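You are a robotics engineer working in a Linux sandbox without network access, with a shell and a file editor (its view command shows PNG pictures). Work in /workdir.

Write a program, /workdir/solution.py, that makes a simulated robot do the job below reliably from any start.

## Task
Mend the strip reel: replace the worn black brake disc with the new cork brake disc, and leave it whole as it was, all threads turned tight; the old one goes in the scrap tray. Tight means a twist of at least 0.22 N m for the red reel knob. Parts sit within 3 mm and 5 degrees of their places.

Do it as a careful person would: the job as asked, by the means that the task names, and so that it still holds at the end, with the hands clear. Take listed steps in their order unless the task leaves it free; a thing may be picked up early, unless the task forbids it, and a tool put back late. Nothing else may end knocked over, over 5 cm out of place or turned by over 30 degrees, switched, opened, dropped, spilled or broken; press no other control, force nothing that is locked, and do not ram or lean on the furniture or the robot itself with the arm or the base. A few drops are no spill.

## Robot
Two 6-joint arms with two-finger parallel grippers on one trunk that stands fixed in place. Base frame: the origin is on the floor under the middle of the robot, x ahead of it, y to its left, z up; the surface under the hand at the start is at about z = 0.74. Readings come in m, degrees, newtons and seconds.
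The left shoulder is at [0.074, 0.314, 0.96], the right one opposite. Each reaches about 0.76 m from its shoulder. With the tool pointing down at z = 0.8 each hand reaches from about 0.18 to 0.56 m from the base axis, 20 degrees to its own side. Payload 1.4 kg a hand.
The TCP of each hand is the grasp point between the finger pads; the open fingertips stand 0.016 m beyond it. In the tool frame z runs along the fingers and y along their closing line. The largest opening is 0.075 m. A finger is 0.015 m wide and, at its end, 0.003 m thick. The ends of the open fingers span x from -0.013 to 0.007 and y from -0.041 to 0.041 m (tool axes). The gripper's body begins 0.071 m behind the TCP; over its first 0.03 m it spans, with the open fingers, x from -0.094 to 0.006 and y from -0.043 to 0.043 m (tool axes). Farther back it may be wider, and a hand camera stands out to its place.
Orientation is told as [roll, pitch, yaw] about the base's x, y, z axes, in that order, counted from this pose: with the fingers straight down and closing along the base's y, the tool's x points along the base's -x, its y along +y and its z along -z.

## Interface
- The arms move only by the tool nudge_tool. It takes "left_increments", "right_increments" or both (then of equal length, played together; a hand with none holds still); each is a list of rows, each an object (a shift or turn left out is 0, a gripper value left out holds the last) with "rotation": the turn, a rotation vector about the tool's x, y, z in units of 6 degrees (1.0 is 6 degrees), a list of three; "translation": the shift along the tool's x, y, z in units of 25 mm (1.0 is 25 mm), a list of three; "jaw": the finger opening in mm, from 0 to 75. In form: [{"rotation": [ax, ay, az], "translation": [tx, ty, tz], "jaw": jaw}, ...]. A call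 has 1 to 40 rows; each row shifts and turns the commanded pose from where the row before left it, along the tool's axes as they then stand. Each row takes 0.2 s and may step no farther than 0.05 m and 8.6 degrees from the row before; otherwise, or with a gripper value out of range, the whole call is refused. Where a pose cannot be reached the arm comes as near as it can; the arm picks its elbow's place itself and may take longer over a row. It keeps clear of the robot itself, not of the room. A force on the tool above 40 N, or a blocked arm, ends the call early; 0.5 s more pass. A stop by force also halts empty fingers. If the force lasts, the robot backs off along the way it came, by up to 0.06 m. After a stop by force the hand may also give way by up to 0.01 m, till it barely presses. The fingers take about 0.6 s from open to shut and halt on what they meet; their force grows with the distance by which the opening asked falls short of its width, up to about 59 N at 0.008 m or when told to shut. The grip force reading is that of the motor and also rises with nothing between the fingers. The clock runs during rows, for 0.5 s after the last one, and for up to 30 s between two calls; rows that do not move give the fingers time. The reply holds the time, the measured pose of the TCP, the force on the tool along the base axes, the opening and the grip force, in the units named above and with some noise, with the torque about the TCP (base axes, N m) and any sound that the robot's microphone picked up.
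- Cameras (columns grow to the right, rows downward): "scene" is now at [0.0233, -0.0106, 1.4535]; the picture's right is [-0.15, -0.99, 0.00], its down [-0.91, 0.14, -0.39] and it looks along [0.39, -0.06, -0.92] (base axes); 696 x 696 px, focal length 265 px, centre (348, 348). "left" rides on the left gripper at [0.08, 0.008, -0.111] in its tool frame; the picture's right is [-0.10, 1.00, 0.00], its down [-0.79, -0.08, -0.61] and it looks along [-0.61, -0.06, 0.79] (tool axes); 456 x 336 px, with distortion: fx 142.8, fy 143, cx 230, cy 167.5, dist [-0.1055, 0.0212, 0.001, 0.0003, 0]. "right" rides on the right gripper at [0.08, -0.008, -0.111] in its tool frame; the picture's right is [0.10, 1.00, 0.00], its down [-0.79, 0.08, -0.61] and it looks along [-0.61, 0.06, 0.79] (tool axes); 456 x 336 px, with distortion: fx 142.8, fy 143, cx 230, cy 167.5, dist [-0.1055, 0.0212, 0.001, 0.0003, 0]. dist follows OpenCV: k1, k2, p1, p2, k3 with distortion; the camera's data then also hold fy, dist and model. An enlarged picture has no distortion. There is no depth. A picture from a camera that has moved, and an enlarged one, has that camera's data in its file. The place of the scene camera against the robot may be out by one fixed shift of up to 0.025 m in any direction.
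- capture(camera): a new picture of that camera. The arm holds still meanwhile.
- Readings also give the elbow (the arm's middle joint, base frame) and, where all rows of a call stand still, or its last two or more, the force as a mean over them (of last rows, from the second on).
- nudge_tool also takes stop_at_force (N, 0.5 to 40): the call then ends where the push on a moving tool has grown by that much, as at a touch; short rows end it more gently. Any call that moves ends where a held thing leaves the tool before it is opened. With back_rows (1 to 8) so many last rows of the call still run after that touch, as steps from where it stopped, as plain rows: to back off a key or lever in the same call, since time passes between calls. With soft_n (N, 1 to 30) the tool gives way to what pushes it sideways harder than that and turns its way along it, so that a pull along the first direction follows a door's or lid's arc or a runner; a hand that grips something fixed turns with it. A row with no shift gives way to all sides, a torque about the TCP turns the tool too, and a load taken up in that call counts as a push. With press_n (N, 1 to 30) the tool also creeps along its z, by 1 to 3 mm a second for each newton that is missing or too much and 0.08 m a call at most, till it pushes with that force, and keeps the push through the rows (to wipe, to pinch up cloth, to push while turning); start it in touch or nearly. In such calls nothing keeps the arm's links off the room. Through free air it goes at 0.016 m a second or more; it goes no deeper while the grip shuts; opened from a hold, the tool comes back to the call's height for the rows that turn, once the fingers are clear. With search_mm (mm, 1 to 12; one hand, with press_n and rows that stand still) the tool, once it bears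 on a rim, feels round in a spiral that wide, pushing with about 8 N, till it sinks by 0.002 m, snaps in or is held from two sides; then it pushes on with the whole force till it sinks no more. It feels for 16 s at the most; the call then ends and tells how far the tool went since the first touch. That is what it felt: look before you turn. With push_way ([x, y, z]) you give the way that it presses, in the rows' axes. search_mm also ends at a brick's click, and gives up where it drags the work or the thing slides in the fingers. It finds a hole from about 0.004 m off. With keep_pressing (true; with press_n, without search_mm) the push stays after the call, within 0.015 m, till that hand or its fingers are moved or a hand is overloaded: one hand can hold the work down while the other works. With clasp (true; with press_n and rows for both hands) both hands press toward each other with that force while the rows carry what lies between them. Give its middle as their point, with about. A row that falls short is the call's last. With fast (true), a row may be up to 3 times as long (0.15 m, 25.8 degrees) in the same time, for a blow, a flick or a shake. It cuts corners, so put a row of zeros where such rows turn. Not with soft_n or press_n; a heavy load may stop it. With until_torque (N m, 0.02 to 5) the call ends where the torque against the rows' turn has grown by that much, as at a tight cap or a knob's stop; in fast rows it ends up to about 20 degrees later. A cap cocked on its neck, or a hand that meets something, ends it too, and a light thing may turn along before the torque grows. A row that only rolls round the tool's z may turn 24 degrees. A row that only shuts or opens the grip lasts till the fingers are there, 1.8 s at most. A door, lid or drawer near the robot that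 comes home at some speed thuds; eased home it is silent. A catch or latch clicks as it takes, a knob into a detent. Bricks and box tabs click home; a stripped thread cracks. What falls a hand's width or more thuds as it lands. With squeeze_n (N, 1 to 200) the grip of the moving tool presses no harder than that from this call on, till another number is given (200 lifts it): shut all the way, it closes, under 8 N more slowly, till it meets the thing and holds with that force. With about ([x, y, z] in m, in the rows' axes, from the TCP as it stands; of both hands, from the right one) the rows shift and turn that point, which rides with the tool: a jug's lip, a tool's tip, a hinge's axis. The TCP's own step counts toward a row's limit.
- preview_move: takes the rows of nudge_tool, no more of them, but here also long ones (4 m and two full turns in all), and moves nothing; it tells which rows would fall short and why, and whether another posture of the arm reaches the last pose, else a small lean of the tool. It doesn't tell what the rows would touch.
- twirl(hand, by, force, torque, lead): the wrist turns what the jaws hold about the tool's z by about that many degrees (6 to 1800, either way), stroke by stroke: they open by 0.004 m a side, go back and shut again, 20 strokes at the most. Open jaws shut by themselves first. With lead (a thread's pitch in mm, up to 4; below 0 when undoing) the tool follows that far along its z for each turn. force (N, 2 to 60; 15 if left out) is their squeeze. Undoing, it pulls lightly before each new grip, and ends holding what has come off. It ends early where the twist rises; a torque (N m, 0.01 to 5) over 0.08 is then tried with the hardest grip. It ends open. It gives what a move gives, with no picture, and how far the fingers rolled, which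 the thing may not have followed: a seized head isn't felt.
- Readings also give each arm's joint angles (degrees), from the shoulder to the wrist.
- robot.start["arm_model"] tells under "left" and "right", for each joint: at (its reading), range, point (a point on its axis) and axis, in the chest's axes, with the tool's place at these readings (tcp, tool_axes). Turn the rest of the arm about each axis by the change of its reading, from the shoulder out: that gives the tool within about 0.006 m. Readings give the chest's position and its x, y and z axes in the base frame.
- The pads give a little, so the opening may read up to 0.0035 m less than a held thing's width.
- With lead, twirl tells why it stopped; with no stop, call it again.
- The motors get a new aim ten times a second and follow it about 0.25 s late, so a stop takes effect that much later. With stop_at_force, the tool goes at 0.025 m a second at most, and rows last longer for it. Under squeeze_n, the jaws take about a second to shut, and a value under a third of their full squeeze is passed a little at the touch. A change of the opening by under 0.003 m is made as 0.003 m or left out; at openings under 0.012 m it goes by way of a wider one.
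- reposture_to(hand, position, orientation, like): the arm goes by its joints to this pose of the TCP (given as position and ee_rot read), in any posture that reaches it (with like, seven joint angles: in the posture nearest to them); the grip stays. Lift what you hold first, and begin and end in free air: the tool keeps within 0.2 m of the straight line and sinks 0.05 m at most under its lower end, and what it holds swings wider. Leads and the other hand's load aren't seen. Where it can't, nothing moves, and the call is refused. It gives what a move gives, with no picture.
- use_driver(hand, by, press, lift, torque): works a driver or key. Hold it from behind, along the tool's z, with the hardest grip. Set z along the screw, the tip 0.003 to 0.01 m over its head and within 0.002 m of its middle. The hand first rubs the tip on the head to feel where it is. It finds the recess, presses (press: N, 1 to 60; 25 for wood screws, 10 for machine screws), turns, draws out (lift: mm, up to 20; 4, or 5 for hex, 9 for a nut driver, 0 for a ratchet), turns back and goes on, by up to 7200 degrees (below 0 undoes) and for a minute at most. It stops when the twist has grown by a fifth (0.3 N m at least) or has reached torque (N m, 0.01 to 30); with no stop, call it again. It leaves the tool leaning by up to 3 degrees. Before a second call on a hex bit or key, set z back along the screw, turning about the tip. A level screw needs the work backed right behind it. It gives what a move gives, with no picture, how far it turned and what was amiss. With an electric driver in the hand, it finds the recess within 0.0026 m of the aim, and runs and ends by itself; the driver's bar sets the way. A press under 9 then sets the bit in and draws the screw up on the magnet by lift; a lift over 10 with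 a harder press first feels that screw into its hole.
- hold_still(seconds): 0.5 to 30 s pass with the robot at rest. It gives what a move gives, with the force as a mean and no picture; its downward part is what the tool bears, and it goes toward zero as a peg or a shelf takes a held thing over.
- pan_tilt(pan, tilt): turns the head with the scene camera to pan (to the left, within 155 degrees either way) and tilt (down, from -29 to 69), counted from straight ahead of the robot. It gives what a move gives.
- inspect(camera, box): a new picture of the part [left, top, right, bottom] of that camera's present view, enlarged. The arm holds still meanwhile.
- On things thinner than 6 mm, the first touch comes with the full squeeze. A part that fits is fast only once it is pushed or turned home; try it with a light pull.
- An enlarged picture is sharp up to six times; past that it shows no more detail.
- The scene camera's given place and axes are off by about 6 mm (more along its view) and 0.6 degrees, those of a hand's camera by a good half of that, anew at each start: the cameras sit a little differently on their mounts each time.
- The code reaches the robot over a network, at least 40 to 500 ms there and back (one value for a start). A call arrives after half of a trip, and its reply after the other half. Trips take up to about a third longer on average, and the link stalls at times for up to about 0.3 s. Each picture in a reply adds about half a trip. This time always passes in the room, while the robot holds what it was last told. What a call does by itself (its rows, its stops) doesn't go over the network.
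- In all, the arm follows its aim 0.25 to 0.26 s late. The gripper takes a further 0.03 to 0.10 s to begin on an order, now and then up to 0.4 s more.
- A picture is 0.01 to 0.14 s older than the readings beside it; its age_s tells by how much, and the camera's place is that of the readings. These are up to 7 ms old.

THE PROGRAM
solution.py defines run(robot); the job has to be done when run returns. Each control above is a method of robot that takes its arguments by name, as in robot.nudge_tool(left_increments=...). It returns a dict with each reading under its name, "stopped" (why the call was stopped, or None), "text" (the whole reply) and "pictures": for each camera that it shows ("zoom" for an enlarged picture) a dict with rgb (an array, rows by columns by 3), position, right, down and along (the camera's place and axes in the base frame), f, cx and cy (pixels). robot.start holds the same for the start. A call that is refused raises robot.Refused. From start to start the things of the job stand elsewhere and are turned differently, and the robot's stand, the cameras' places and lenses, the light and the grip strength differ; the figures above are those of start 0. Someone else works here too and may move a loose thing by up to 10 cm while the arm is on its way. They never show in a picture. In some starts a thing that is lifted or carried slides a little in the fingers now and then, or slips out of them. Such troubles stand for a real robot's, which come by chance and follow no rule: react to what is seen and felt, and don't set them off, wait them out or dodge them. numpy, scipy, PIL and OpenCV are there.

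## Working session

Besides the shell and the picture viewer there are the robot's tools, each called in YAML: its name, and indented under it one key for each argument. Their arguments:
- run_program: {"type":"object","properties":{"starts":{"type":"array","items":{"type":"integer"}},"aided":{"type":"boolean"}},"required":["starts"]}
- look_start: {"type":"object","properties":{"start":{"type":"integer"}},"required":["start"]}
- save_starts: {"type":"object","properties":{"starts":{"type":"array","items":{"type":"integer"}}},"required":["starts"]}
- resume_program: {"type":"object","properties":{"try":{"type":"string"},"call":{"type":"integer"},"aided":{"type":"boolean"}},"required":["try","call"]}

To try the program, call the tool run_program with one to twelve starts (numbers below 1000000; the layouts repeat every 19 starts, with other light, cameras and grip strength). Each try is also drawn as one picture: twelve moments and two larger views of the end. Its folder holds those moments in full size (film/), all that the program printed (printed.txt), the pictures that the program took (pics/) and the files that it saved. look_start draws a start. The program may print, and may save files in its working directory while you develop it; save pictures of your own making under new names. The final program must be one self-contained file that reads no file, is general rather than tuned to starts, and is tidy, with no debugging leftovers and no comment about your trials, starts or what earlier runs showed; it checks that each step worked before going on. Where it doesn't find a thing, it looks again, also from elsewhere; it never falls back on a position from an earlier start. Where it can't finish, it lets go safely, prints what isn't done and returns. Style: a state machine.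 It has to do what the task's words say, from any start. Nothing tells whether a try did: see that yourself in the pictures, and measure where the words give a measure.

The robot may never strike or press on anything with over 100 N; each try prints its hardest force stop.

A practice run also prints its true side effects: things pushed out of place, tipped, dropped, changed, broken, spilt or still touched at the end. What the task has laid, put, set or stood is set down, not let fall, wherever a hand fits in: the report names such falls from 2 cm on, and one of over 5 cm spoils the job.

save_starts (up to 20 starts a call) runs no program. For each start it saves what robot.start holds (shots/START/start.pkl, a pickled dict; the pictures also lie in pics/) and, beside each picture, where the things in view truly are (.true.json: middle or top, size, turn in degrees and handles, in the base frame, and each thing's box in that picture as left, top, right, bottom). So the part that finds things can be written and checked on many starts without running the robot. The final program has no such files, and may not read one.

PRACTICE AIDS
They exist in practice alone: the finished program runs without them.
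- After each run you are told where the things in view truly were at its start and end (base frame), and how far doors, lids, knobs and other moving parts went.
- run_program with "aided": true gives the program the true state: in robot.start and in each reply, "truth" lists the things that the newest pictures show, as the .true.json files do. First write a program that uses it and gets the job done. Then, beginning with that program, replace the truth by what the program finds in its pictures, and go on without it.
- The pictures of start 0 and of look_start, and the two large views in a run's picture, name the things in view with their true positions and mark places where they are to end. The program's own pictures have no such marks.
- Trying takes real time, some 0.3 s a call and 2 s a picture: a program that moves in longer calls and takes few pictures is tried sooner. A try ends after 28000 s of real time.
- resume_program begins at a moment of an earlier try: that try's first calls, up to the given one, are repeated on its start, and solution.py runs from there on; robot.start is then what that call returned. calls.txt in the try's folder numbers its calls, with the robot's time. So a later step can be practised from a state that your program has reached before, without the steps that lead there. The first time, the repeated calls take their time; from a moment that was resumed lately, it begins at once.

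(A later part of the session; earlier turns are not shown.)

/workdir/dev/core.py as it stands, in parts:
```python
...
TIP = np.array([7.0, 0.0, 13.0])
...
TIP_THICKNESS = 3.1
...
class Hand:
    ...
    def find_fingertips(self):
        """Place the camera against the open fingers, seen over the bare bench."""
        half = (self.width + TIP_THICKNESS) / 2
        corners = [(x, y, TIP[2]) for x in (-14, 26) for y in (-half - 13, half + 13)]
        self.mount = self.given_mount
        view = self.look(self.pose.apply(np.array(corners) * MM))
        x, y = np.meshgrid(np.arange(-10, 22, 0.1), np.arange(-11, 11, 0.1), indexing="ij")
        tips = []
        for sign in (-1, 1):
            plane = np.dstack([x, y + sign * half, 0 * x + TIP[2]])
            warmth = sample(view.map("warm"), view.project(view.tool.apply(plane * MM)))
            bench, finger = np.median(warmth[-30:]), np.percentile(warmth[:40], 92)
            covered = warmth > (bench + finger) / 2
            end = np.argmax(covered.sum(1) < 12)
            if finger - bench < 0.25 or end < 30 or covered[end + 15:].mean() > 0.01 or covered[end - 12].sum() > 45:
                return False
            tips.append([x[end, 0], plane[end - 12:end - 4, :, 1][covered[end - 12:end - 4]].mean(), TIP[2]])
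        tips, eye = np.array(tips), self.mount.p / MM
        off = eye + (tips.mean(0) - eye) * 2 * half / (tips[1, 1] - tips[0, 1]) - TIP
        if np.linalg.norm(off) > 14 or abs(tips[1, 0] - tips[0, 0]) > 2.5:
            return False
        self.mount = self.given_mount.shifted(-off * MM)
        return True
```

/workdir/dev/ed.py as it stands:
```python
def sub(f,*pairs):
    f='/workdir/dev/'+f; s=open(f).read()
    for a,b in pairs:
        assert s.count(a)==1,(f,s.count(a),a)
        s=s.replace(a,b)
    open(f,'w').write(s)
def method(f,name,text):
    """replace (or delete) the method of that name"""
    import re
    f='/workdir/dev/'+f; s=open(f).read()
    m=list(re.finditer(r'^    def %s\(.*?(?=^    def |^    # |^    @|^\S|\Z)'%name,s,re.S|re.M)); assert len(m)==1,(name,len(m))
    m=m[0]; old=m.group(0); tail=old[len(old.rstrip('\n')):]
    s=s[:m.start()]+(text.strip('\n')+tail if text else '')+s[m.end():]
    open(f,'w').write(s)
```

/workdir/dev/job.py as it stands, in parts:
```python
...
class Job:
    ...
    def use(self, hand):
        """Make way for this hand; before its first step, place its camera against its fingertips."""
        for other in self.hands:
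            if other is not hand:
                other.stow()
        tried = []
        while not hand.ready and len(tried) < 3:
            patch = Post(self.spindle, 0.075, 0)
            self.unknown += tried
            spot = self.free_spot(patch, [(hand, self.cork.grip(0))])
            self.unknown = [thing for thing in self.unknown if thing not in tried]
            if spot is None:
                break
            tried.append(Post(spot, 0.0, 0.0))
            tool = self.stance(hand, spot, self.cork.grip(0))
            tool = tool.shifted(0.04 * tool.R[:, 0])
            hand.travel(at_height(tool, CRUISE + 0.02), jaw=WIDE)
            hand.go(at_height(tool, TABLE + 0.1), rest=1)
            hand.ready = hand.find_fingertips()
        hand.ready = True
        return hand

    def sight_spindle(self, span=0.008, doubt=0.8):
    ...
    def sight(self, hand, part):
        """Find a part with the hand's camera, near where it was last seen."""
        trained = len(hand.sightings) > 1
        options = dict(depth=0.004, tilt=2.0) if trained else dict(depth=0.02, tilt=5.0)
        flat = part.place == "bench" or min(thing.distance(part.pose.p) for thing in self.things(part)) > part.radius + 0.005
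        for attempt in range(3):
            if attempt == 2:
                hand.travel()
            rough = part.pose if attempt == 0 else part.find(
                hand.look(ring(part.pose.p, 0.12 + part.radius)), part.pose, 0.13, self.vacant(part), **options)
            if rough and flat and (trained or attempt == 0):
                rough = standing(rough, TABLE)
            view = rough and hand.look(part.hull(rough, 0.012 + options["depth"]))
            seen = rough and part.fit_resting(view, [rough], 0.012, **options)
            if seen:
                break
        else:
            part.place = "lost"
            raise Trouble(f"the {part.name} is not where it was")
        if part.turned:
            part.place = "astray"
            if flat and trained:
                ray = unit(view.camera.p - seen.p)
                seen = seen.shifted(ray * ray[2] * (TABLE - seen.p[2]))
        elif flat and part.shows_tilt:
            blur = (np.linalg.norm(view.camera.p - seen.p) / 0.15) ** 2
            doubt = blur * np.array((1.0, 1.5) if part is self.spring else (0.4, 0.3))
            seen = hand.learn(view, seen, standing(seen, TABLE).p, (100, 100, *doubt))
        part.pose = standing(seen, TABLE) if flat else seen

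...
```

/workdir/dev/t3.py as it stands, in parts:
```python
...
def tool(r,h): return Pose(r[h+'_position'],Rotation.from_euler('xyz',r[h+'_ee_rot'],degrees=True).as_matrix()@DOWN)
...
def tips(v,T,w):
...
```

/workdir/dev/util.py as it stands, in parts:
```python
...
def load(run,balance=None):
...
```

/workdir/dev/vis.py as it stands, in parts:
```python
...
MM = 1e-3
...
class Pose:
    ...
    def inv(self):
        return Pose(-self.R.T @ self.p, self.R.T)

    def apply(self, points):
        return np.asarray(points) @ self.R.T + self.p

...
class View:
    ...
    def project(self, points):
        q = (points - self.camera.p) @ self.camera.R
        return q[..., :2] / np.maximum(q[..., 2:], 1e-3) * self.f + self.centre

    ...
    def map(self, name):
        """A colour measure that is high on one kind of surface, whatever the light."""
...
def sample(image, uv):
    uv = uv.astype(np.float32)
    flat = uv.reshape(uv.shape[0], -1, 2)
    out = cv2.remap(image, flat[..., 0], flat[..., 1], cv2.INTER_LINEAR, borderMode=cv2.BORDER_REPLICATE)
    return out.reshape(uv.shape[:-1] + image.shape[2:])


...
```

```bash
cd /workdir/dev; cat rec.py; cat tr.sh; cat x5.py; head -c 5000 ../runs/042_start4/trace.txt | cut -c1-220
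```

```text
#---
import pickle as _pk, time as _time
np.set_printoptions(precision=1,suppress=True,linewidth=200)
_LOG=[]; _VIEWS=[]; _OUT=[]; _SNAP={}; _TRUE={}
def note(*a): _OUT.append(' '.join(str(x) for x in a))
def extra(r):
    return ' | '.join(l for l in r['text'].split('\n') if not l.startswith(('left_','right_','chest','head','clock','left joints','right joints')))
_call=Link.__call__
def _rec(self,control,**a):
    r=_call(self,control,**a); _LOG.append((control,a,{k:v for k,v in r.items() if k!='pictures'}))
    for t in r.get('truth',[]):
        if 'centre' in t: _TRUE[t['name']]=(len(_LOG),t)
    if control=='nudge_tool':
        s='left' if 'left_increments' in a else 'right'; rows=a[s+'_increments']
        h=[h for h in _JOB[0].hands if h.side==s][0]
        odd={k:v for k,v in r.items() if not k.startswith(('left_','right_','chest','head','clock','text','pictures','stopped','truth','left joints','right joints'))}
        note('   #%d t%.0f %s n%d'%(len(_LOG),r['clock'],s[0],len(rows)),{k:v for k,v in a.items() if 'incr' not in k} or '','p',h.pose.p/MM,'yaw %.1f'%heading(h.pose.R),'F',r[s+'_contact_force'],'Tz',r[s+'_wrist_torque'][2],'w %.1f'%h.width,r[s+'_grip_force'],(r['stopped'] or '')[:150],odd or '')
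    return r
Link.__call__=_rec
_zoom=Link.zoom
def _z(self,camera,uv):
    v=_zoom(self,camera,uv); v.name=camera; v.n=len(_LOG); v.fits=[]; _VIEWS.append(v)
    if len(_VIEWS)>4: _VIEWS[-5]=_pack(_VIEWS[-5])
    return v
Link.zoom=_z
def _tr(name):
    n,t=_TRUE.get(name,(0,None))
    return None if n!=len(_LOG) else (np.array(t['centre'])-[0,0,t['size'][2]/2],t['yaw'],t['tilt'])
_fit=Part.fit
def _f(self,view,guess,span,*a,**k):
    p=_fit(self,view,guess,span,*a,**k); t=_tr(self.name)
    view.fits.append((self.name,None if p is None else (p.p,p.R),(guess.p,guess.R)))
    note('   fit v%d'%(len(_VIEWS)-1),self.name.split()[-1],'NONE' if p is None else '%s d %s tilt %s yaw %.0f'%(p.p/MM,(p.p-guess.p)/MM,np.degrees(p.axis[:2]),heading(p.R)),'true %s %s %s'%(t[0]/MM,t[1],t[2]) if t else '')
    return p
Part.fit=_f
_fr=Part.fit_resting
def _f2(self,view,guesses,span,*a,**k):
    guesses=list(guesses); p=_fr(self,view,guesses,span,*a,**k); guess=guesses[0]; t=_tr(self.name)
    if True:
        view.fits.append((self.name,None if p is None else (p.p,p.R),(guess.p,guess.R)))
        note('   fit v%d'%(len(_VIEWS)-1),self.name.split()[-1],'NONE' if p is None else '%s d %s tilt %s yaw %.0f'%(p.p/MM,(p.p-guess.p)/MM,np.degrees(p.axis[:2]),heading(p.R)),'TURNED %d'%self.turned*bool(self.turned),'true %s %s %s'%(t[0]/MM,t[1],t[2]) if t else '')
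    return p
Part.fit_resting=_f2
_ss=Job.sight_spindle
def _s(self,*a,**k):
    p=_ss(self,*a,**k); note('   spindle v%d'%(len(_VIEWS)-1),None if p is None else (p-self.spindle)/MM); return p
Job.sight_spindle=_s
_ff=Hand.find_fingertips
def _g(self):
    ok=_ff(self); note('   tips',self.side,ok,(self.mount.p-self.given_mount.p)/MM); return ok
Hand.find_fingertips=_g
STATES='survey line_up unscrew take_off pick_up park scrap put_on start_thread screw_down tighten check seek recover give_up stand_up seek_tray'.split()
def _snap(job):
    idx=lambda p: None if p is None else job.parts.index(p)
    P=lambda p: None if p is None else (p.p,p.R)
    return dict(hands=[dict(aim=P(h.aim),mount=P(h.mount),given_mount=P(h.given_mount),grip=P(h.grip),error=h.error,ready=h.ready,held=idx(h.held),sightings=[(P(a),b,P(c),d,e) for a,b,c,d,e in h.sightings]) for h in job.hands],
        parts=[(P(p.pose),p.place) for p in job.parts],more=[(p.yaw,p.turned) for p in job.parts],tray=P(job.tray.pose),stack=[idx(p) for p in job.stack],part=idx(job.part),spots={idx(k):v for k,v in job.spots.items()},
        worker=job.worker and job.worker.side,plain={k:v for k,v in job.__dict__.items() if isinstance(v,(bool,int,float,np.ndarray))})
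def _restore(job,d,start,bench):
    P=lambda p: None if p is None else Pose(*p); part=lambda i: None if i is None else job.parts[i]
    for h,e in zip(job.hands,d['hands']):
        h.aim,h.mount,h.given_mount,h.grip=(P(e[k]) for k in('aim','mount','given_mount','grip')); h.error=e['error']; h.ready=e['ready']; h.held=part(e['held']); h.sightings=[(P(a),b,P(c),d_,e_) for a,b,c,d_,e_ in e['sightings']]
    for p,(a,b) in zip(job.parts,d['parts']): p.pose,p.place=P(a),b
    for p,(a,b) in zip(job.parts,d.get('more',[])): p.yaw,p.turned=a,(90 if b is True else int(b))
    job.tray.pose=P(d['tray']); job.stack=[part(i) for i in d['stack']]; job.part=part(d['part']); job.spots={part(k):v for k,v in d['spots'].items()}
    job.worker=[h for h in job.hands if h.side==d['worker']][0]; job.__dict__.update(d['plain'])
    job.bench=Bench.__new__(Bench); job.bench.__dict__.update(bench)
def _wrap(name):
    f=getattr(Job,name)
    def g(self):
        if name not in('survey','line_up'): _SNAP[len(_LOG)]=(name,_snap(self))
        note('== %s %s call %d t%.0f'%(name,self.part.name.split()[-1] if self.part else '',len(_LOG),self.link.readings['clock']))
        try: return f(self)
        except Trouble as e: note('!! %s'%e); raise
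    g.__name__=name; setattr(Job,name,g)
for _n in STATES:
    if hasattr(Job,_n): _wrap(_n)
_JOB=[]; RESUME=globals().get('RESUME')
def _pack(v):
        return v if isinstance(v,dict) else (dict(name=v.name,n=v.n,jpg=cv2.imencode('.jpg',v.rgb.clip(0,255).astype(np.uint8),[cv2.IMWRITE_JPEG_QUALITY,97,cv2.IMWRITE_JPEG_SAMPLING_FACTOR,cv2.IMWRITE_JPEG_SAMPLING_FACTOR_444])[1],cam=(v.camera.p,v.camera.R),f=v.f,centre=v.centre,free=np.packbits(v.free),
                        tool=(v.tool.p,v.tool.R) if hasattr(v,'tool') else None,read=(v.read.p,v.read.R) if hasattr(v,'read') else None,fits=v.fits))
def _save(start):
    out=[_pack(v) for v in _VIEWS]
    _pk.dump((_LOG,out),open('log.pkl','wb')); open('trace.txt','w').write('\n'.join(_OUT)+'\n')
    b=_JOB[0].bench
    _pk.dump((_SNAP,start,b and b.__dict__),open('snap.pkl','wb'))
def run(robot):
    if RESUME:
        import base64,zlib
        now=robot.start
        (name,d),start,bench=min([(s,st,b) for ss,st,b in _pk.loads(zlib.decompress(base64.b64decode(RESUME))) for s in ss],
            key=lambda e: sum(np.linalg.norm(h['aim'][0]-now[k+'_position']) for h,k in zip(e[0][1]['hands'],('left','right'))))
        class Shim:
            Refused=robot.Refused
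            def __getattr__(s,k): return getattr(robot,k)
        shim=Shim(); shim.start=start; job=Job(shim); job.link.readings.update(now); _restore(job,d,start,bench)
        first=getattr(job,name); job.survey=first
    else:
        job=Job(robot); start=dict(robot.start)
    _JOB.append(job)
    if 'experiment' in globals(): job.run=lambda: experiment(job)
    try: job.run()
    finally:
        _save(start); print('calls',len(_LOG),'t %.0f'%job.link.readings['clock'],'cpu %.0f'%_time.process_time())
#!/bin/bash
# tr.sh RUN FROM_PATTERN NLINES
sed -n "/$2/,\$p" /workdir/runs/$1/trace.txt | head -${3:-40} | sed -e 's/ *{"\(left\|right\) joints allow[^}]*}//' -e 's/stopped in row \([0-9]*\) ([a-z ]*): /STOP\1 /' -e 's/the force on the tool changed by as much as was asked.*/force/' -e "s/{'stop_at_force': \([0-9]*\)}/sf\1/" -e 's/  */ /g' | cut -c1-${4:-170}
DROP=0.45
def experiment(job):
    rng=np.random.default_rng(int(abs(job.link.readings['left_contact_force'][0]*1e3+job.link.readings['right_contact_force'][1]*1e4+job.link.robot.start['pictures']['scene']['rgb'].astype(int).sum())))
    move=Hand.move; done=set(); count=[0]
    def mv(self,*goals,step=0.025,turn=7.0,**o):
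        part=self.held
        if len(_LOG)>1100: raise StopIteration
        if part and step==0.045 and not RESUME:
            poses=self.path(goals,step,turn); d=[apart(self.corrected(p).p,job.spindle) for p in poses]
            out=d[0]<0.03 and d[-1]>0.1; inn=d[-1]<0.02 and d[0]>0.1
            if (out or inn) and (part,out) not in done and len(poses)<38:
                done.add((part,out))
                if rng.random()<DROP*(0.6 if out and part in(job.knob,job.spring) else 1):
                    r=rng.uniform(0.003,0.06+part.radius)
                    k=next((i for i,x in enumerate(d) if (x>r if out else x<r)),len(d)-1)+1
                    poses=(poses+poses[-1:]*3)[:k+2]; rows=self.rows(poses); rows[k]['jaw']=WIDE
                    self.nudge(rows); self.aim=self.reading(); job.troubles=0
                    rep=job.link('capture',camera='scene'); rep2=job.link('capture',camera=self.side)
                    t=[t for t in rep2.get('truth',[])+rep.get('truth',[]) if t['name']==part.name and 'centre' in t]
                    txt='DROP %s %s r=%.0f'%(part.name.split()[-1],'out' if out else 'in',r*1e3)
                    if t: t=t[0]; c=np.array(t['centre']); txt+=' -> d %.0f z %.0f tilt %s'%(apart(c,job.spindle)*1e3,c[2]*1e3,t['tilt'])
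                    note(txt); print(txt)
                    self.nudge([{'jaw':0.0},{}])
                    return 'dropped'
        return move(self,*goals,step=step,turn=turn,**o)
    Hand.move=mv
    import builtins; seen=set(); pr=builtins.print
    def quiet(*a):
        s=' '.join(map(str,a))
        if s not in seen and not s.endswith('dropped'): pr(s[:110])
        seen.add(s)
    globals()['print']=quiet
    try: Job.run(job)
    except StopIteration: pr('CAPPED')
== survey  call 0 t0
   #1 t6 l n25  p [219.2 500.1 980.8] yaw 29.9 F [-0.4, 0.7, -0.5] Tz 0.05 w 75.1 0.1  
   #2 t12 r n29  p [ 219.5 -498.6  978.5] yaw -30.0 F [0.9, -0.1, -0.5] Tz 0.01 w 75.1 0.0  
   fit v0 reel [447.1  76.4 781.9] d [ 7.1  6.4 -5.1] tilt [-0.   0.1] yaw -0  true [427.   80.  786.5] -90.0 0
   fit v0 disc [ 382.2 -285.7  735. ] d [ 0.1 -1.7 -5. ] tilt [-0.1  0. ] yaw -0  true [ 363.  -282.   739.5] 38.0 0
== line_up  call 5 t14
   #6 t22 l n19  p [298.  230.1 906.3] yaw -16.1 F [0.2, 1.2, 0.2] Tz -0.05 w 75.1 0.2  
   #7 t24 l n4  p [297.7 229.3 838.5] yaw -16.1 F [-0.3, 0.0, 0.5] Tz 0.0 w 75.1 0.0  
   tips left False [0. 0. 0.]
   #9 t27 l n8  p [401.5 269.2 908.8] yaw -5.1 F [-2.7, 0.7, -0.7] Tz -0.01 w 75.1 0.1  
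   #10 t29 l n4  p [403.2 271.2 842.9] yaw -5.1 F [0.0, 0.4, 0.6] Tz -0.02 w 75.1 0.0  
   tips left False [0. 0. 0.]
   #12 t31 l n8  p [310.1 333.6 906.5] yaw 7.7 F [0.7, 0.1, 0.0] Tz 0.02 w 75.1 0.0  
   #13 t33 l n4  p [310.1 333.3 840.3] yaw 7.6 F [-0.6, 0.0, 0.6] Tz 0.02 w 75.1 0.2  
   tips left False [0. 0. 0.]
   #15 t37 l n14  p [447.   81.2 905.7] yaw -29.8 F [-1.2, -0.1, 0.5] Tz 0.02 w 75.1 0.0  
   spindle v4 [-7.1  1.6 47. ]
   #17 t42 l n16  p [438.5  73.6 884. ] yaw 59.5 F [1.0, 0.2, 0.3] Tz -0.01 w 75.1 0.1  
   spindle v5 [-0.   0.1 46.8]
   #19 t45 l n10  p [441.3  77.6 889.4] yaw 14.9 F [-1.0, 1.4, -0.6] Tz -0.03 w 75.1 0.1  
   spindle v6 [ 0.7 -2.7 46.8]
   #21 t48 l n8  p [440.   78.1 888.5] yaw -30.1 F [-0.1, -0.8, -0.1] Tz -0.03 w 75.1 0.1  
   spindle v7 [ 0.4 -5.  47.3]
   #23 t52 l n10  p [439.3  78.8 885.7] yaw -75.5 F [-1.5, 1.1, -0.6] Tz 0.02 w 75.1 0.0  
   spindle v8 [-2.1 -6.1 47.5]
   #25 t55 l n9  p [440.4  77.9 888.9] yaw -120.0 F [0.5, -0.5, 0.4] Tz 0.02 w 75.1 0.0  
   spindle v9 [-5.3 -2.8 47.8]
== unscrew knob call 26 t55
   #27 t60 l n16  p [440.   78.1 888.2] yaw -30.8 F [-2.9, 0.9, -0.3] Tz -0.01 w 55.1 0.1  
   spindle v10 [ 2.6  0.5 47.2]
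   fit v11 knob [443.   78.2 837.8] d [ 3.   0.3 -0.2] tilt [0. 0.] yaw 0 true [427.  80. 838.] -90.0 0
   #30 t62 l n3  p [439.9  77.8 888.5] yaw -29.9 F [2.8, -0.9, 0.4] Tz 0.03 w 55.1 0.0  
   #31 t63 l n2  p [439.8  77.8 879.5] yaw -30.3 F [0.3, 1.0, -0.5] Tz -0.02 w 55.1 0.0  
   #32 t64 l n2  p [439.5  78.1 875.3] yaw -30.7 F [1.0, -0.2, -1.1] Tz -0.01 w 55.1 0.1  
   #33 t66 l n2  p [440.1  77.1 878.5] yaw -30.2 F [-0.2, 0.0, 0.6] Tz 0.01 w 55.1 0.1  
   #34 t68 l n6 {'stop_at_force': 6} p [440.   77.2 858.5] yaw -30.2 F [-1.7, 0.1, -0.2] Tz -0.01 w 55.1 0.0  
   #35 t69 l n2  p [440.1  77.9 856.1] yaw -30.1 F [0.6, -0.4, 0.4] Tz 0.0 w 55.1 0.1  
   #36 t70 l n2  p [440.   77.9 856.1] yaw -30.1 F [1.0, -0.6, -0.3] Tz -0.04 w 55.1 0.0  
   #37 t74 l n14  p [440.3  78.5 853.9] yaw -120.2 F [0.4, -1.1, 0.0] Tz -0.02 w 55.1 0.0  
   #38 t75 l n2  p [440.3  78.  856.7] yaw -120.3 F [1.2, 0.6, -1.3] Tz 0.0 w 55.1 0.1  
   #39 t77 l n2 {'squeeze_n': 25} p [439.4  78.6 858. ] yaw -120.4 F [0.5, 0.1, 0.7] Tz -0.07 w 36.5 21.3  
   #40 t84 l n25  p [434.2  81.8 857.7] yaw 58.6 F [1.2, 0.4, -0.4] Tz -0.04 w 36.2 26.7  
   #41 t85 l n2  p [434.8  82.3 858.6] yaw 58.8 F [-3.7, 2.4, -7.3] Tz 0.0 w 36.2 26.9  
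   #42 t86 l n1  p [434.7  82.2 857.4] yaw 59.1 F [-5.0, 2.1, -3.2] Tz -0.06 w 36.2 26.2  
   #43 t88 l n2  p [435.   82.5 857.8] yaw 59.0 F [0.0, 0.1, 0.1] Tz 0.01 w 55.1 0.0  
   #44 t94 l n26  p [445.3  73.6 857.5] yaw -119.8 F [1.2, -1.2, -0.7] Tz 0.0 w 55.1 0.0  
   #45 t95 l n2  p [440.   77.9 856.3] yaw -120.1 F [1.8, -1.2, -0.5] Tz -0.01 w 55.1 0.1  
   #46 t97 l n2 {'squeeze_n': 25} p [439.1  78.4 857.1] yaw -120.2 F [-3.4, 2.8, 0.2] Tz -0.01 w 36.0 25.7  
   #47 t103 l n25  p [434.3  81.8 857.3] yaw 58.7 F [1.4, 1.1, -0.5] Tz -0.08 w 36.0 26.6  
   #48 t104 l n2  p [434.8  81.7 857.8] yaw 58.7 F [-1.8, -0.1, -7.0] Tz -0.04 w 36.0 26.9  
   #49 t105 l n1  p [434.7  81.9 857.3] yaw 58.7 F [0.2, 0.3, -0.5] Tz -0.01 w 36.0 27.0  
   #50 t107 l n2  p [439.1  79.6 858.7] yaw 59.3 F [-0.2, 0.4, 0.3] Tz -0.02 w 55.1 0.0  
   #51 t113 l n26  p [441.4  75.8 857.8] yaw -120.0 F [1.6, -0.4, 0.3] Tz -0.02 w 55.1 0.0  
   #52 t114 l n2  p [440.1  77.5 857.2] yaw -120.3 F [0.0, 0.1, 0.0] Tz 0.03 w 55.1 0.1  
   #53 t116 l n2 {'squeeze_n': 25} p [439.2  78.1 857.4] yaw -120.2 F [0.9, -0.7, 1.7] Tz -0.04 w 36.2 25.5  
   #54 t122 l n25  p [434.7  82.  857.6] yaw 58.3 F [-1.0, 0.8, -0.4] Tz -0.04 w 36.2 25.0  
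   #55 t123 l n2  p [434.6  81.7 858.2] yaw 58.4 F [-2.5, 1.2, -5.5] Tz -0.05 w 36.2 25.1  
   #56 t124 l n1  p [434.6  82.3 857.5] yaw 58.5 F [1.5, -0.2, 1.7] Tz -0.07 w 36.2 25.4  
   #57 t126 l n2  p [439.4  80.  857.4] yaw 59.1 F [0.5, 0.9, -0.4] Tz -0.01 w 55.1 0.1  
   #58 t132 l n26  p [441.2  75.8 859. ] yaw -119.4 F [-1.4, 1.3, 0.3] Tz 0.01 w 55.1 0.1  
   #59 t133 l n2  p [440.5  77.3 859. ] yaw -120.2 F [0.4, -1.3, 0.3] Tz 0.0 w 55.1 0.1  
   #60 t134 l n2  p [439.1  78.1 858.5] yaw -120.5 F [-0.7, 1.0, 0.5] Tz 0.03 w 55.1 0.2  
   #61 t136 l n2 {'squeeze_n': 25} p [439.2  78.8 858. ] y
```

```bash
cd /workdir/dev; python3 vw.py 042_start4:1,2,3 041_start77:1; cat vw.py util.py; grep -c "tips.*False" ../runs/0{15,24,41,42,37}*/trace.txt | grep -v ":0"; grep -h "tips" ../runs/0{24,41}*/trace.txt
```

```text
# vw.py RUN:i,j,k ... : montage of views with their fits
from util import *
import job as J, sys
class R:
    start=pickle.load(open('/workdir/shots/0/start.pkl','rb')); Refused=Exception
JOB=J.Job(R); PARTS={p.name:p for p in JOB.parts}
if __name__=='__main__':
    ims=[]
    for a in sys.argv[1:]:
        run,idx=a.split(':'); log,V=load(run)
        for i in idx.split(','):
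            v=V[int(i)]; items=[(PARTS[n].shapes[0],J.Pose(*p)) for n,p,g in v.fits if p is not None]
            im=draw(v,items,1,'%s v%s'%(run,i)); k=420/max(im.shape[:2]); im=cv2.resize(im,None,fx=k,fy=k,interpolation=cv2.INTER_AREA if k<1 else cv2.INTER_CUBIC)
            ims.append(np.pad(im,((0,0),(0,420-im.shape[1]),(0,0))))
    tile(ims,min(4,len(ims)),'../v/a.png')
import pickle,glob,sys,numpy as np,cv2
np.set_printoptions(precision=2,suppress=True,linewidth=200)
def draw(view,items,k=1,tag=''):
    im=cv2.resize(np.clip(view.rgb,0,255).astype(np.uint8)[...,::-1],None,fx=k,fy=k,interpolation=cv2.INTER_CUBIC).copy()
    for j,(shape,pose) in enumerate(items):
        _,uv,_,_=shape.outline(view,pose)
        for u in uv: cv2.circle(im,tuple(np.rint(((u+.5)*k-.5)*16).astype(int)),10,[(255,0,255),(255,255,0),(0,255,0),(255,255,255)][j%4],-1,cv2.LINE_AA,4)
    cv2.putText(im,tag,(3,14),0,0.45,(0,255,255),1)
    return im
def tile(ims,cols,path,w=None):
    w=w or ims[0].shape[1]
    ims=[cv2.resize(i,(w,int(i.shape[0]*w/i.shape[1])),interpolation=cv2.INTER_AREA) if i.shape[1]!=w else i for i in ims]
    rows=[]
    for k in range(0,len(ims),cols):
        r=ims[k:k+cols]; H=max(i.shape[0] for i in r)
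        r=np.hstack([np.pad(i,((0,H-i.shape[0]),(0,0),(0,0))) for i in r]); rows.append(np.pad(r,((0,0),(0,cols*w-r.shape[1]),(0,0))))
    cv2.imwrite(path,np.vstack(rows))
def load(run,balance=None):
    balance=int(run[:3])<=10 if balance is None else balance
    import vis
    log,vs=pickle.load(open(f'/workdir/runs/{run}/log.pkl','rb')); out=[]
    for d in vs:
        v=vis.View.__new__(vis.View); v.rgb=cv2.imdecode(d['jpg'],1).astype(np.float32); v.camera=vis.Pose(*d['cam']); v.f=d['f']; v.centre=d['centre']
        h,w=v.rgb.shape[:2]; v.free=np.unpackbits(d['free'])[:h*w].reshape(h,w); v.maps={}; v.name=d['name']; v.n=d['n']; v.fits=d['fits']
        if d['tool']: v.tool=vis.Pose(*d['tool']); v.read=vis.Pose(*d['read'])
        out.append(v)
    if balance:
        for name in {v.name for v in out}:
            g=vis.white_balance(cv2.imread(f'/workdir/runs/{run}/pics/000_{name}.png')[...,::-1].copy()).astype(np.float32)
            for v in out:
                if v.name==name: v.rgb=v.rgb*g
    return log,out
../runs/042_start4/trace.txt:3
   tips left True [-2.6  1.7  0.5]
   tips left True [ 5.4 -1.2 -4.4]
   tips right True [2.4 1.2 5.1]
   tips left True [ 1.4  1.  -2.5]
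   tips right True [-5.3 -4.1  2. ]
   tips left True [-1.3 -0.4 -2. ]
   tips right True [-0.2 -0.2 -3.8]
   tips left True [-2.9  5.6  4.4]
   tips left True [ 4.4 -2.4 -3.2]
   tips right True [-2.9  2.2  3.3]
   tips left True [-1.3 -0.6  2.2]
   tips right True [ 1.6  0.5 -1.2]
   tips left True [ 5.3  1.4 -0.9]
   tips right True [ 8.  -1.  -6.7]
   tips left True [-2.9  2.3  3.4]
   tips right True [-0.6 -2.6 -1.3]
   tips left True [-0.5 -0.6  2.6]
   tips right True [-5.   4.6  5. ]
   tips left True [ 1.7 -1.5 -1.2]
   tips left True [-1.2 -0.8  5.5]
   tips right True [-1.8  1.7 -1.7]
   tips left True [ 6.3 -1.4 -3.7]
   tips right True [ 1.7  2.2 -6.7]
   tips left True [ 0.3  0.8 -2.2]
   tips right True [-2.5 -0.9  4.5]
   tips left True [ 2.1  2.2 -1.5]
   tips right True [2.2 6.  0.7]
   tips left True [ 4.4  1.7 -6.1]
   tips right True [ 5.2  0.4 -4.5]
   tips right True [-4.7  1.3 -0.2]
   tips left True [-0.5 -3.1 -2.1]
   tips right True [-2.3 -0.5 -0.9]
   tips left True [-6.4 -0.2  3.2]
   tips left True [-3.6 -1.3  6.8]
   tips left True [ 0.5 -1.7  0.3]
   tips right True [-3.6  0.8  3.4]
   tips left True [ 2.8 -4.3 -3.3]
   tips right True [ 3.4 -2.5 -4.6]
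```

View /workdir/v/a.png

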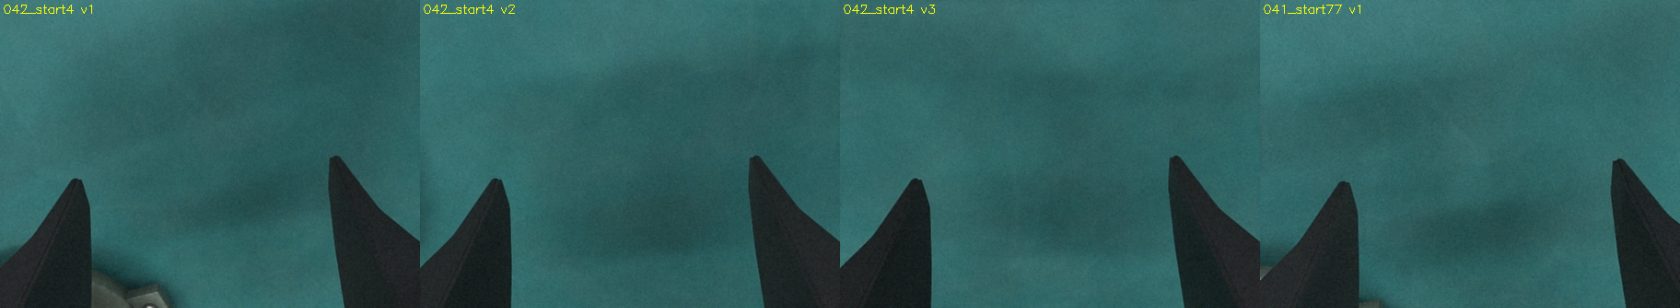

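```bash
cd /workdir/dev; cat > t40.py <<'E'
from util import *
import job as J, sys, glob, os
from job import *
def tips(view,width=75.1):
    half=(width+TIP_THICKNESS)/2
    x, y = np.meshgrid(np.arange(-10, 22, 0.1), np.arange(-11, 11, 0.1), indexing="ij")
    tips=[];info=[]
    for sign in (-1,1):
        plane = np.dstack([x, y + sign * half, 0 * x + TIP[2]])
        warmth = sample(view.map("warm"), view.project(view.tool.apply(plane * MM)))
        bench, finger = np.median(warmth[-30:]), np.percentile(warmth[:40], 92)
        covered = warmth > (bench + finger) / 2
        end = np.argmax(covered.sum(1) < 12)
        info.append((round(float(finger-bench),2),int(end),round(float(covered[end+15:].mean()),3),int(covered[end-12].sum())))
        tips.append([x[end, 0], plane[end - 12:end - 4, :, 1][covered[end - 12:end - 4]].mean(), TIP[2]])
    eye=(view.tool.inv()@view.camera).p/MM; tips=np.array(tips)
    off = eye + (tips.mean(0) - eye) * 2 * half / (tips[1, 1] - tips[0, 1]) - TIP
    return info,tips[:,:2].ravel(),off
if __name__=='__main__':
  for run,idx in (('042_start4',(1,2,3)),('041_start77',(1,))):
    log,V=load(run)
    for i in idx: print(run,*tips(V[i]))
E
python3 t40.py
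```

```text
042_start4 [(0.59, 143, 0.0, 31), (0.63, 145, 0.0, 30)] [  4.3  -38.88   4.5   32.97] [-9.06 -3.85 10.61]
042_start4 [(0.6, 142, 0.0, 32), (0.59, 142, 0.0, 33)] [  4.2  -38.91   4.2   32.94] [-9.28 -3.89 10.6 ]
042_start4 [(0.64, 142, 0.0, 31), (0.64, 142, 0.0, 30)] [  4.2  -38.87   4.2   33.04] [-9.2  -3.8  10.49]
041_start77 [(0.61, 130, 0.0, 33), (0.59, 130, 0.0, 31)] [  3.   -36.34   3.    39.52] [-6.39  1.38  3.82]
```

```bash
cd /workdir/dev; python3 - <<'E'
from ed import *
sub('core.py',("np.linalg.norm(off) > 14 or","np.linalg.norm(off) > 28 or"))
E
grep -n "DROP\|^==\|^!!" ../runs/042_start9/trace.txt | sed -n '/knob in\|knob out/,$p' | head -30 | cut -c1-150; ./tr.sh 042_start9 '== stand_up' 24 200
```

```text
532:DROP knob in r=21 -> d 203 z 754 tilt 168
534:!! the left hand was stopped on its way: dropped
535:== recover knob call 493 t951
537:== seek knob call 494 t953
568:== stand_up knob call 531 t1017
576:!! the red reel knob is not where it was
577:== recover knob call 538 t1029
578:== seek knob call 538 t1029
581:== stand_up knob call 541 t1034
589:!! the red reel knob is not where it was
590:== recover knob call 548 t1046
591:== seek knob call 548 t1046
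594:== stand_up knob call 551 t1051
602:!! the red reel knob is not where it was
603:== recover knob call 558 t1063
604:== seek knob call 558 t1063
607:== stand_up knob call 561 t1068
615:!! the red reel knob is not where it was
616:== recover knob call 568 t1080
617:== seek knob call 568 t1080
620:== stand_up knob call 571 t1085
628:!! the red reel knob is not where it was
629:== recover knob call 578 t1096
630:== seek knob call 578 t1096
633:== stand_up knob call 581 t1101
641:!! the red reel knob is not where it was
642:== recover knob call 588 t1113
643:== seek knob call 588 t1113
646:== stand_up knob call 591 t1118
654:!! the red reel knob is not where it was
== stand_up knob call 531 t1017
 #532 t1024 l n10 p [221.8 268.8 888. ] yaw -0.1 F [0.1, 0.4, 0.2] Tz 0.0 w 55.8 0.1 
 fit v165 knob NONE TURNED 180 
 fit v166 knob [217. 263.3 755.1] d [ 0.1 0.7 11.8] tilt [0. 0.] yaw 0 TURNED 180 
 fit v167 knob NONE TURNED 180 
 #536 t1029 l n2 p [221.8 268.8 888. ] yaw -0.1 F [-0.9, 0.5, 0.1] Tz 0.01 w 55.8 0.0 
 fit v168 knob [217. 263.3 755.1] d [ 0.1 0.7 11.8] tilt [0. 0.] yaw 0 TURNED 180 
 fit v169 knob NONE TURNED 180 
!! the red reel knob is not where it was
== recover knob call 538 t1029
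== seek knob call 538 t1029
 #539 t1034 l n10 p [308.5 266.1 906.6] yaw -7.0 F [1.5, -0.3, 0.4] Tz -0.02 w 74.9 0.1 
 fit v171 knob [218.7 267.6 744.7] d [1.2 1.7 4.7] tilt [0. 0.] yaw 0 TURNED 180 
== stand_up knob call 541 t1034
 #542 t1040 l n10 p [221.9 269.6 888.2] yaw -0.5 F [-0.1, 0.6, -0.5] Tz -0.02 w 55.8 0.1 
 fit v172 knob NONE TURNED 180 
 fit v173 knob [216.5 263.7 755.2] d [-0.1 0.8 10.6] tilt [0. 0.] yaw -0 TURNED 180 
 fit v174 knob NONE TURNED 180 
 #546 t1046 l n2 p [221.8 269.6 888.1] yaw -0.5 F [-0.3, -0.3, 1.0] Tz -0.01 w 55.8 0.0 
 fit v175 knob [216.6 263.6 755. ] d [-0. 0.8 10.4] tilt [0. 0.] yaw -0 TURNED 180 
 fit v176 knob NONE TURNED 180 
!! the red reel knob is not where it was
== recover knob call 548 t1046
== seek knob call 548 t1046
```

```bash
cd /workdir/dev; grep -n "DROP\|^==\|^!!" ../runs/042_start5/trace.txt | sed -n '/DROP reel/,$p' | head -30 | cut -c1-150
```

```text
220:DROP reel out r=41 -> d 48 z 805 tilt 60
222:!! the right hand was stopped on its way: dropped
223:== recover reel call 210 t429
225:== seek reel call 211 t430
243:!! the brass coil reel is nowhere in sight
244:== recover reel call 243 t477
245:== take_off disc call 243 t477
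256:!! the fingers met something on their way down
257:== recover disc call 253 t496
258:== take_off disc call 253 t496
269:!! the fingers met something on their way down
270:== recover disc call 263 t512
271:== take_off disc call 263 t512
286:!! the fingers have not got the worn black brake disc
287:== recover disc call 277 t538
289:== take_off disc call 278 t540
299:!! the fingers met something on their way down
300:== recover disc call 287 t556
301:== take_off disc call 287 t556
309:!! the fingers met something on their way down
310:== recover disc call 294 t565
311:== take_off disc call 294 t565
327:!! the fingers have not got the worn black brake disc
328:== recover disc call 309 t594
330:== take_off disc call 310 t595
341:!! the fingers met something on their way down
342:== recover disc call 320 t611
343:== take_off disc call 320 t611
351:!! the fingers met something on their way down
352:== recover disc call 327 t623
```

```bash
cd /workdir/dev; python3 vw.py 042_start9:165,166,171; ls ../runs/042_start9/film | head -20; grep -n "" ../runs/042_start9/printed.txt | tail -8 | cut -c1-200
```

```text
00_0s.png
01_45s.png
02_108s.png
03_162s.png
04_259s.png
05_391s.png
06_592s.png
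07_736s.png
08_877s.png
09_998s.png
10_1187s.png
11_1449s.png
4:pick_up: the new cork brake disc lies a little way off
5:DROP disc in r=83 -> d 73 z 753 tilt 16
6:pick_up: the brass coil reel lies a little way off
7:DROP reel in r=99 -> d 85 z 776 tilt 21
8:DROP knob in r=21 -> d 203 z 754 tilt 168
9:stand_up: the red reel knob is not where it was
10:Not done: the red reel knob is not on the spindle; the knob is not turned tight.
11:calls 781 t 1449 cpu 217
```

View /workdir/v/a.png

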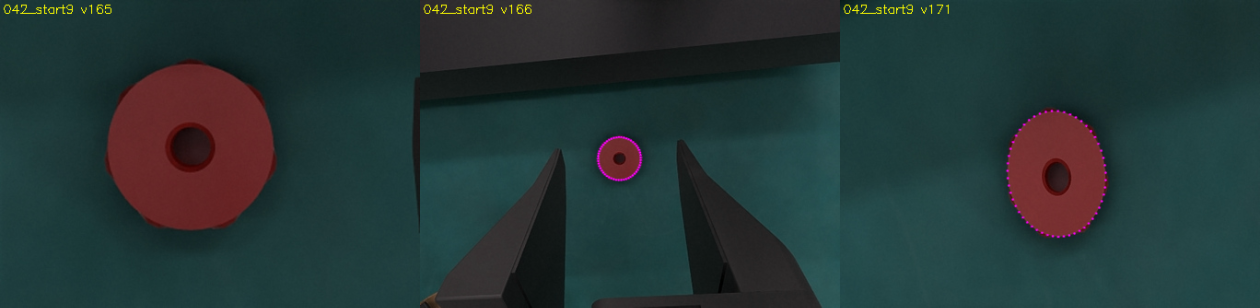

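```bash
cd /workdir/dev; python3 - <<'E'
from ed import *
sub('job.py',
("options = dict(depth=0.004, tilt=2.0) if trained else dict(depth=0.02, tilt=5.0)",
 "options = dict(depth=0.008 if part.turned else 0.004, tilt=2.0) if trained else dict(depth=0.02, tilt=5.0)"),
("""        hand.ready = True
        return hand
""","""        if not hand.ready:
            print(f"The {hand.side} fingertips do not show; that camera's place is taken as given.")
            hand.ready = True
        return hand
"""))
E
python3 build.py; awk '{ if (length($0)>120) n++ } END {print n" lines >120"}' ../solution.py; cat build.py
```

```text
37 lines >120
import sys,pickle,zlib,base64
# build.py [final] [resume=RUN:CALL] [extra.py] : joins the files into solution.py
args=sys.argv[1:]; out=[]
def text(f):
    s=open('/workdir/dev/'+f).read()
    return (s.split('#---\n',1)[1] if '#---\n' in s else s).rstrip('\n')+'\n'
out=[text(f) for f in('vis.py','core.py','shapes.py','job.py')]
res=[]
for a in args:
    if a.startswith('resume='):
        run,calls=a[7:].split(':'); S,start,bench=pickle.load(open(f'/workdir/runs/{run}/snap.pkl','rb'))
        import numpy as np
        for p in start['pictures'].values(): pass
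        res.append(([S[int(c)] for c in calls.split(',')],start,bench))
if res: out.append('RESUME=%r\n'%base64.b64encode(zlib.compress(pickle.dumps(res))).decode())
out+=[text(a) for a in args if a.endswith('.py')]
if 'final' not in args: out.append(text('rec.py'))
open('/workdir/solution.py','w').write('\n'.join(out))
```

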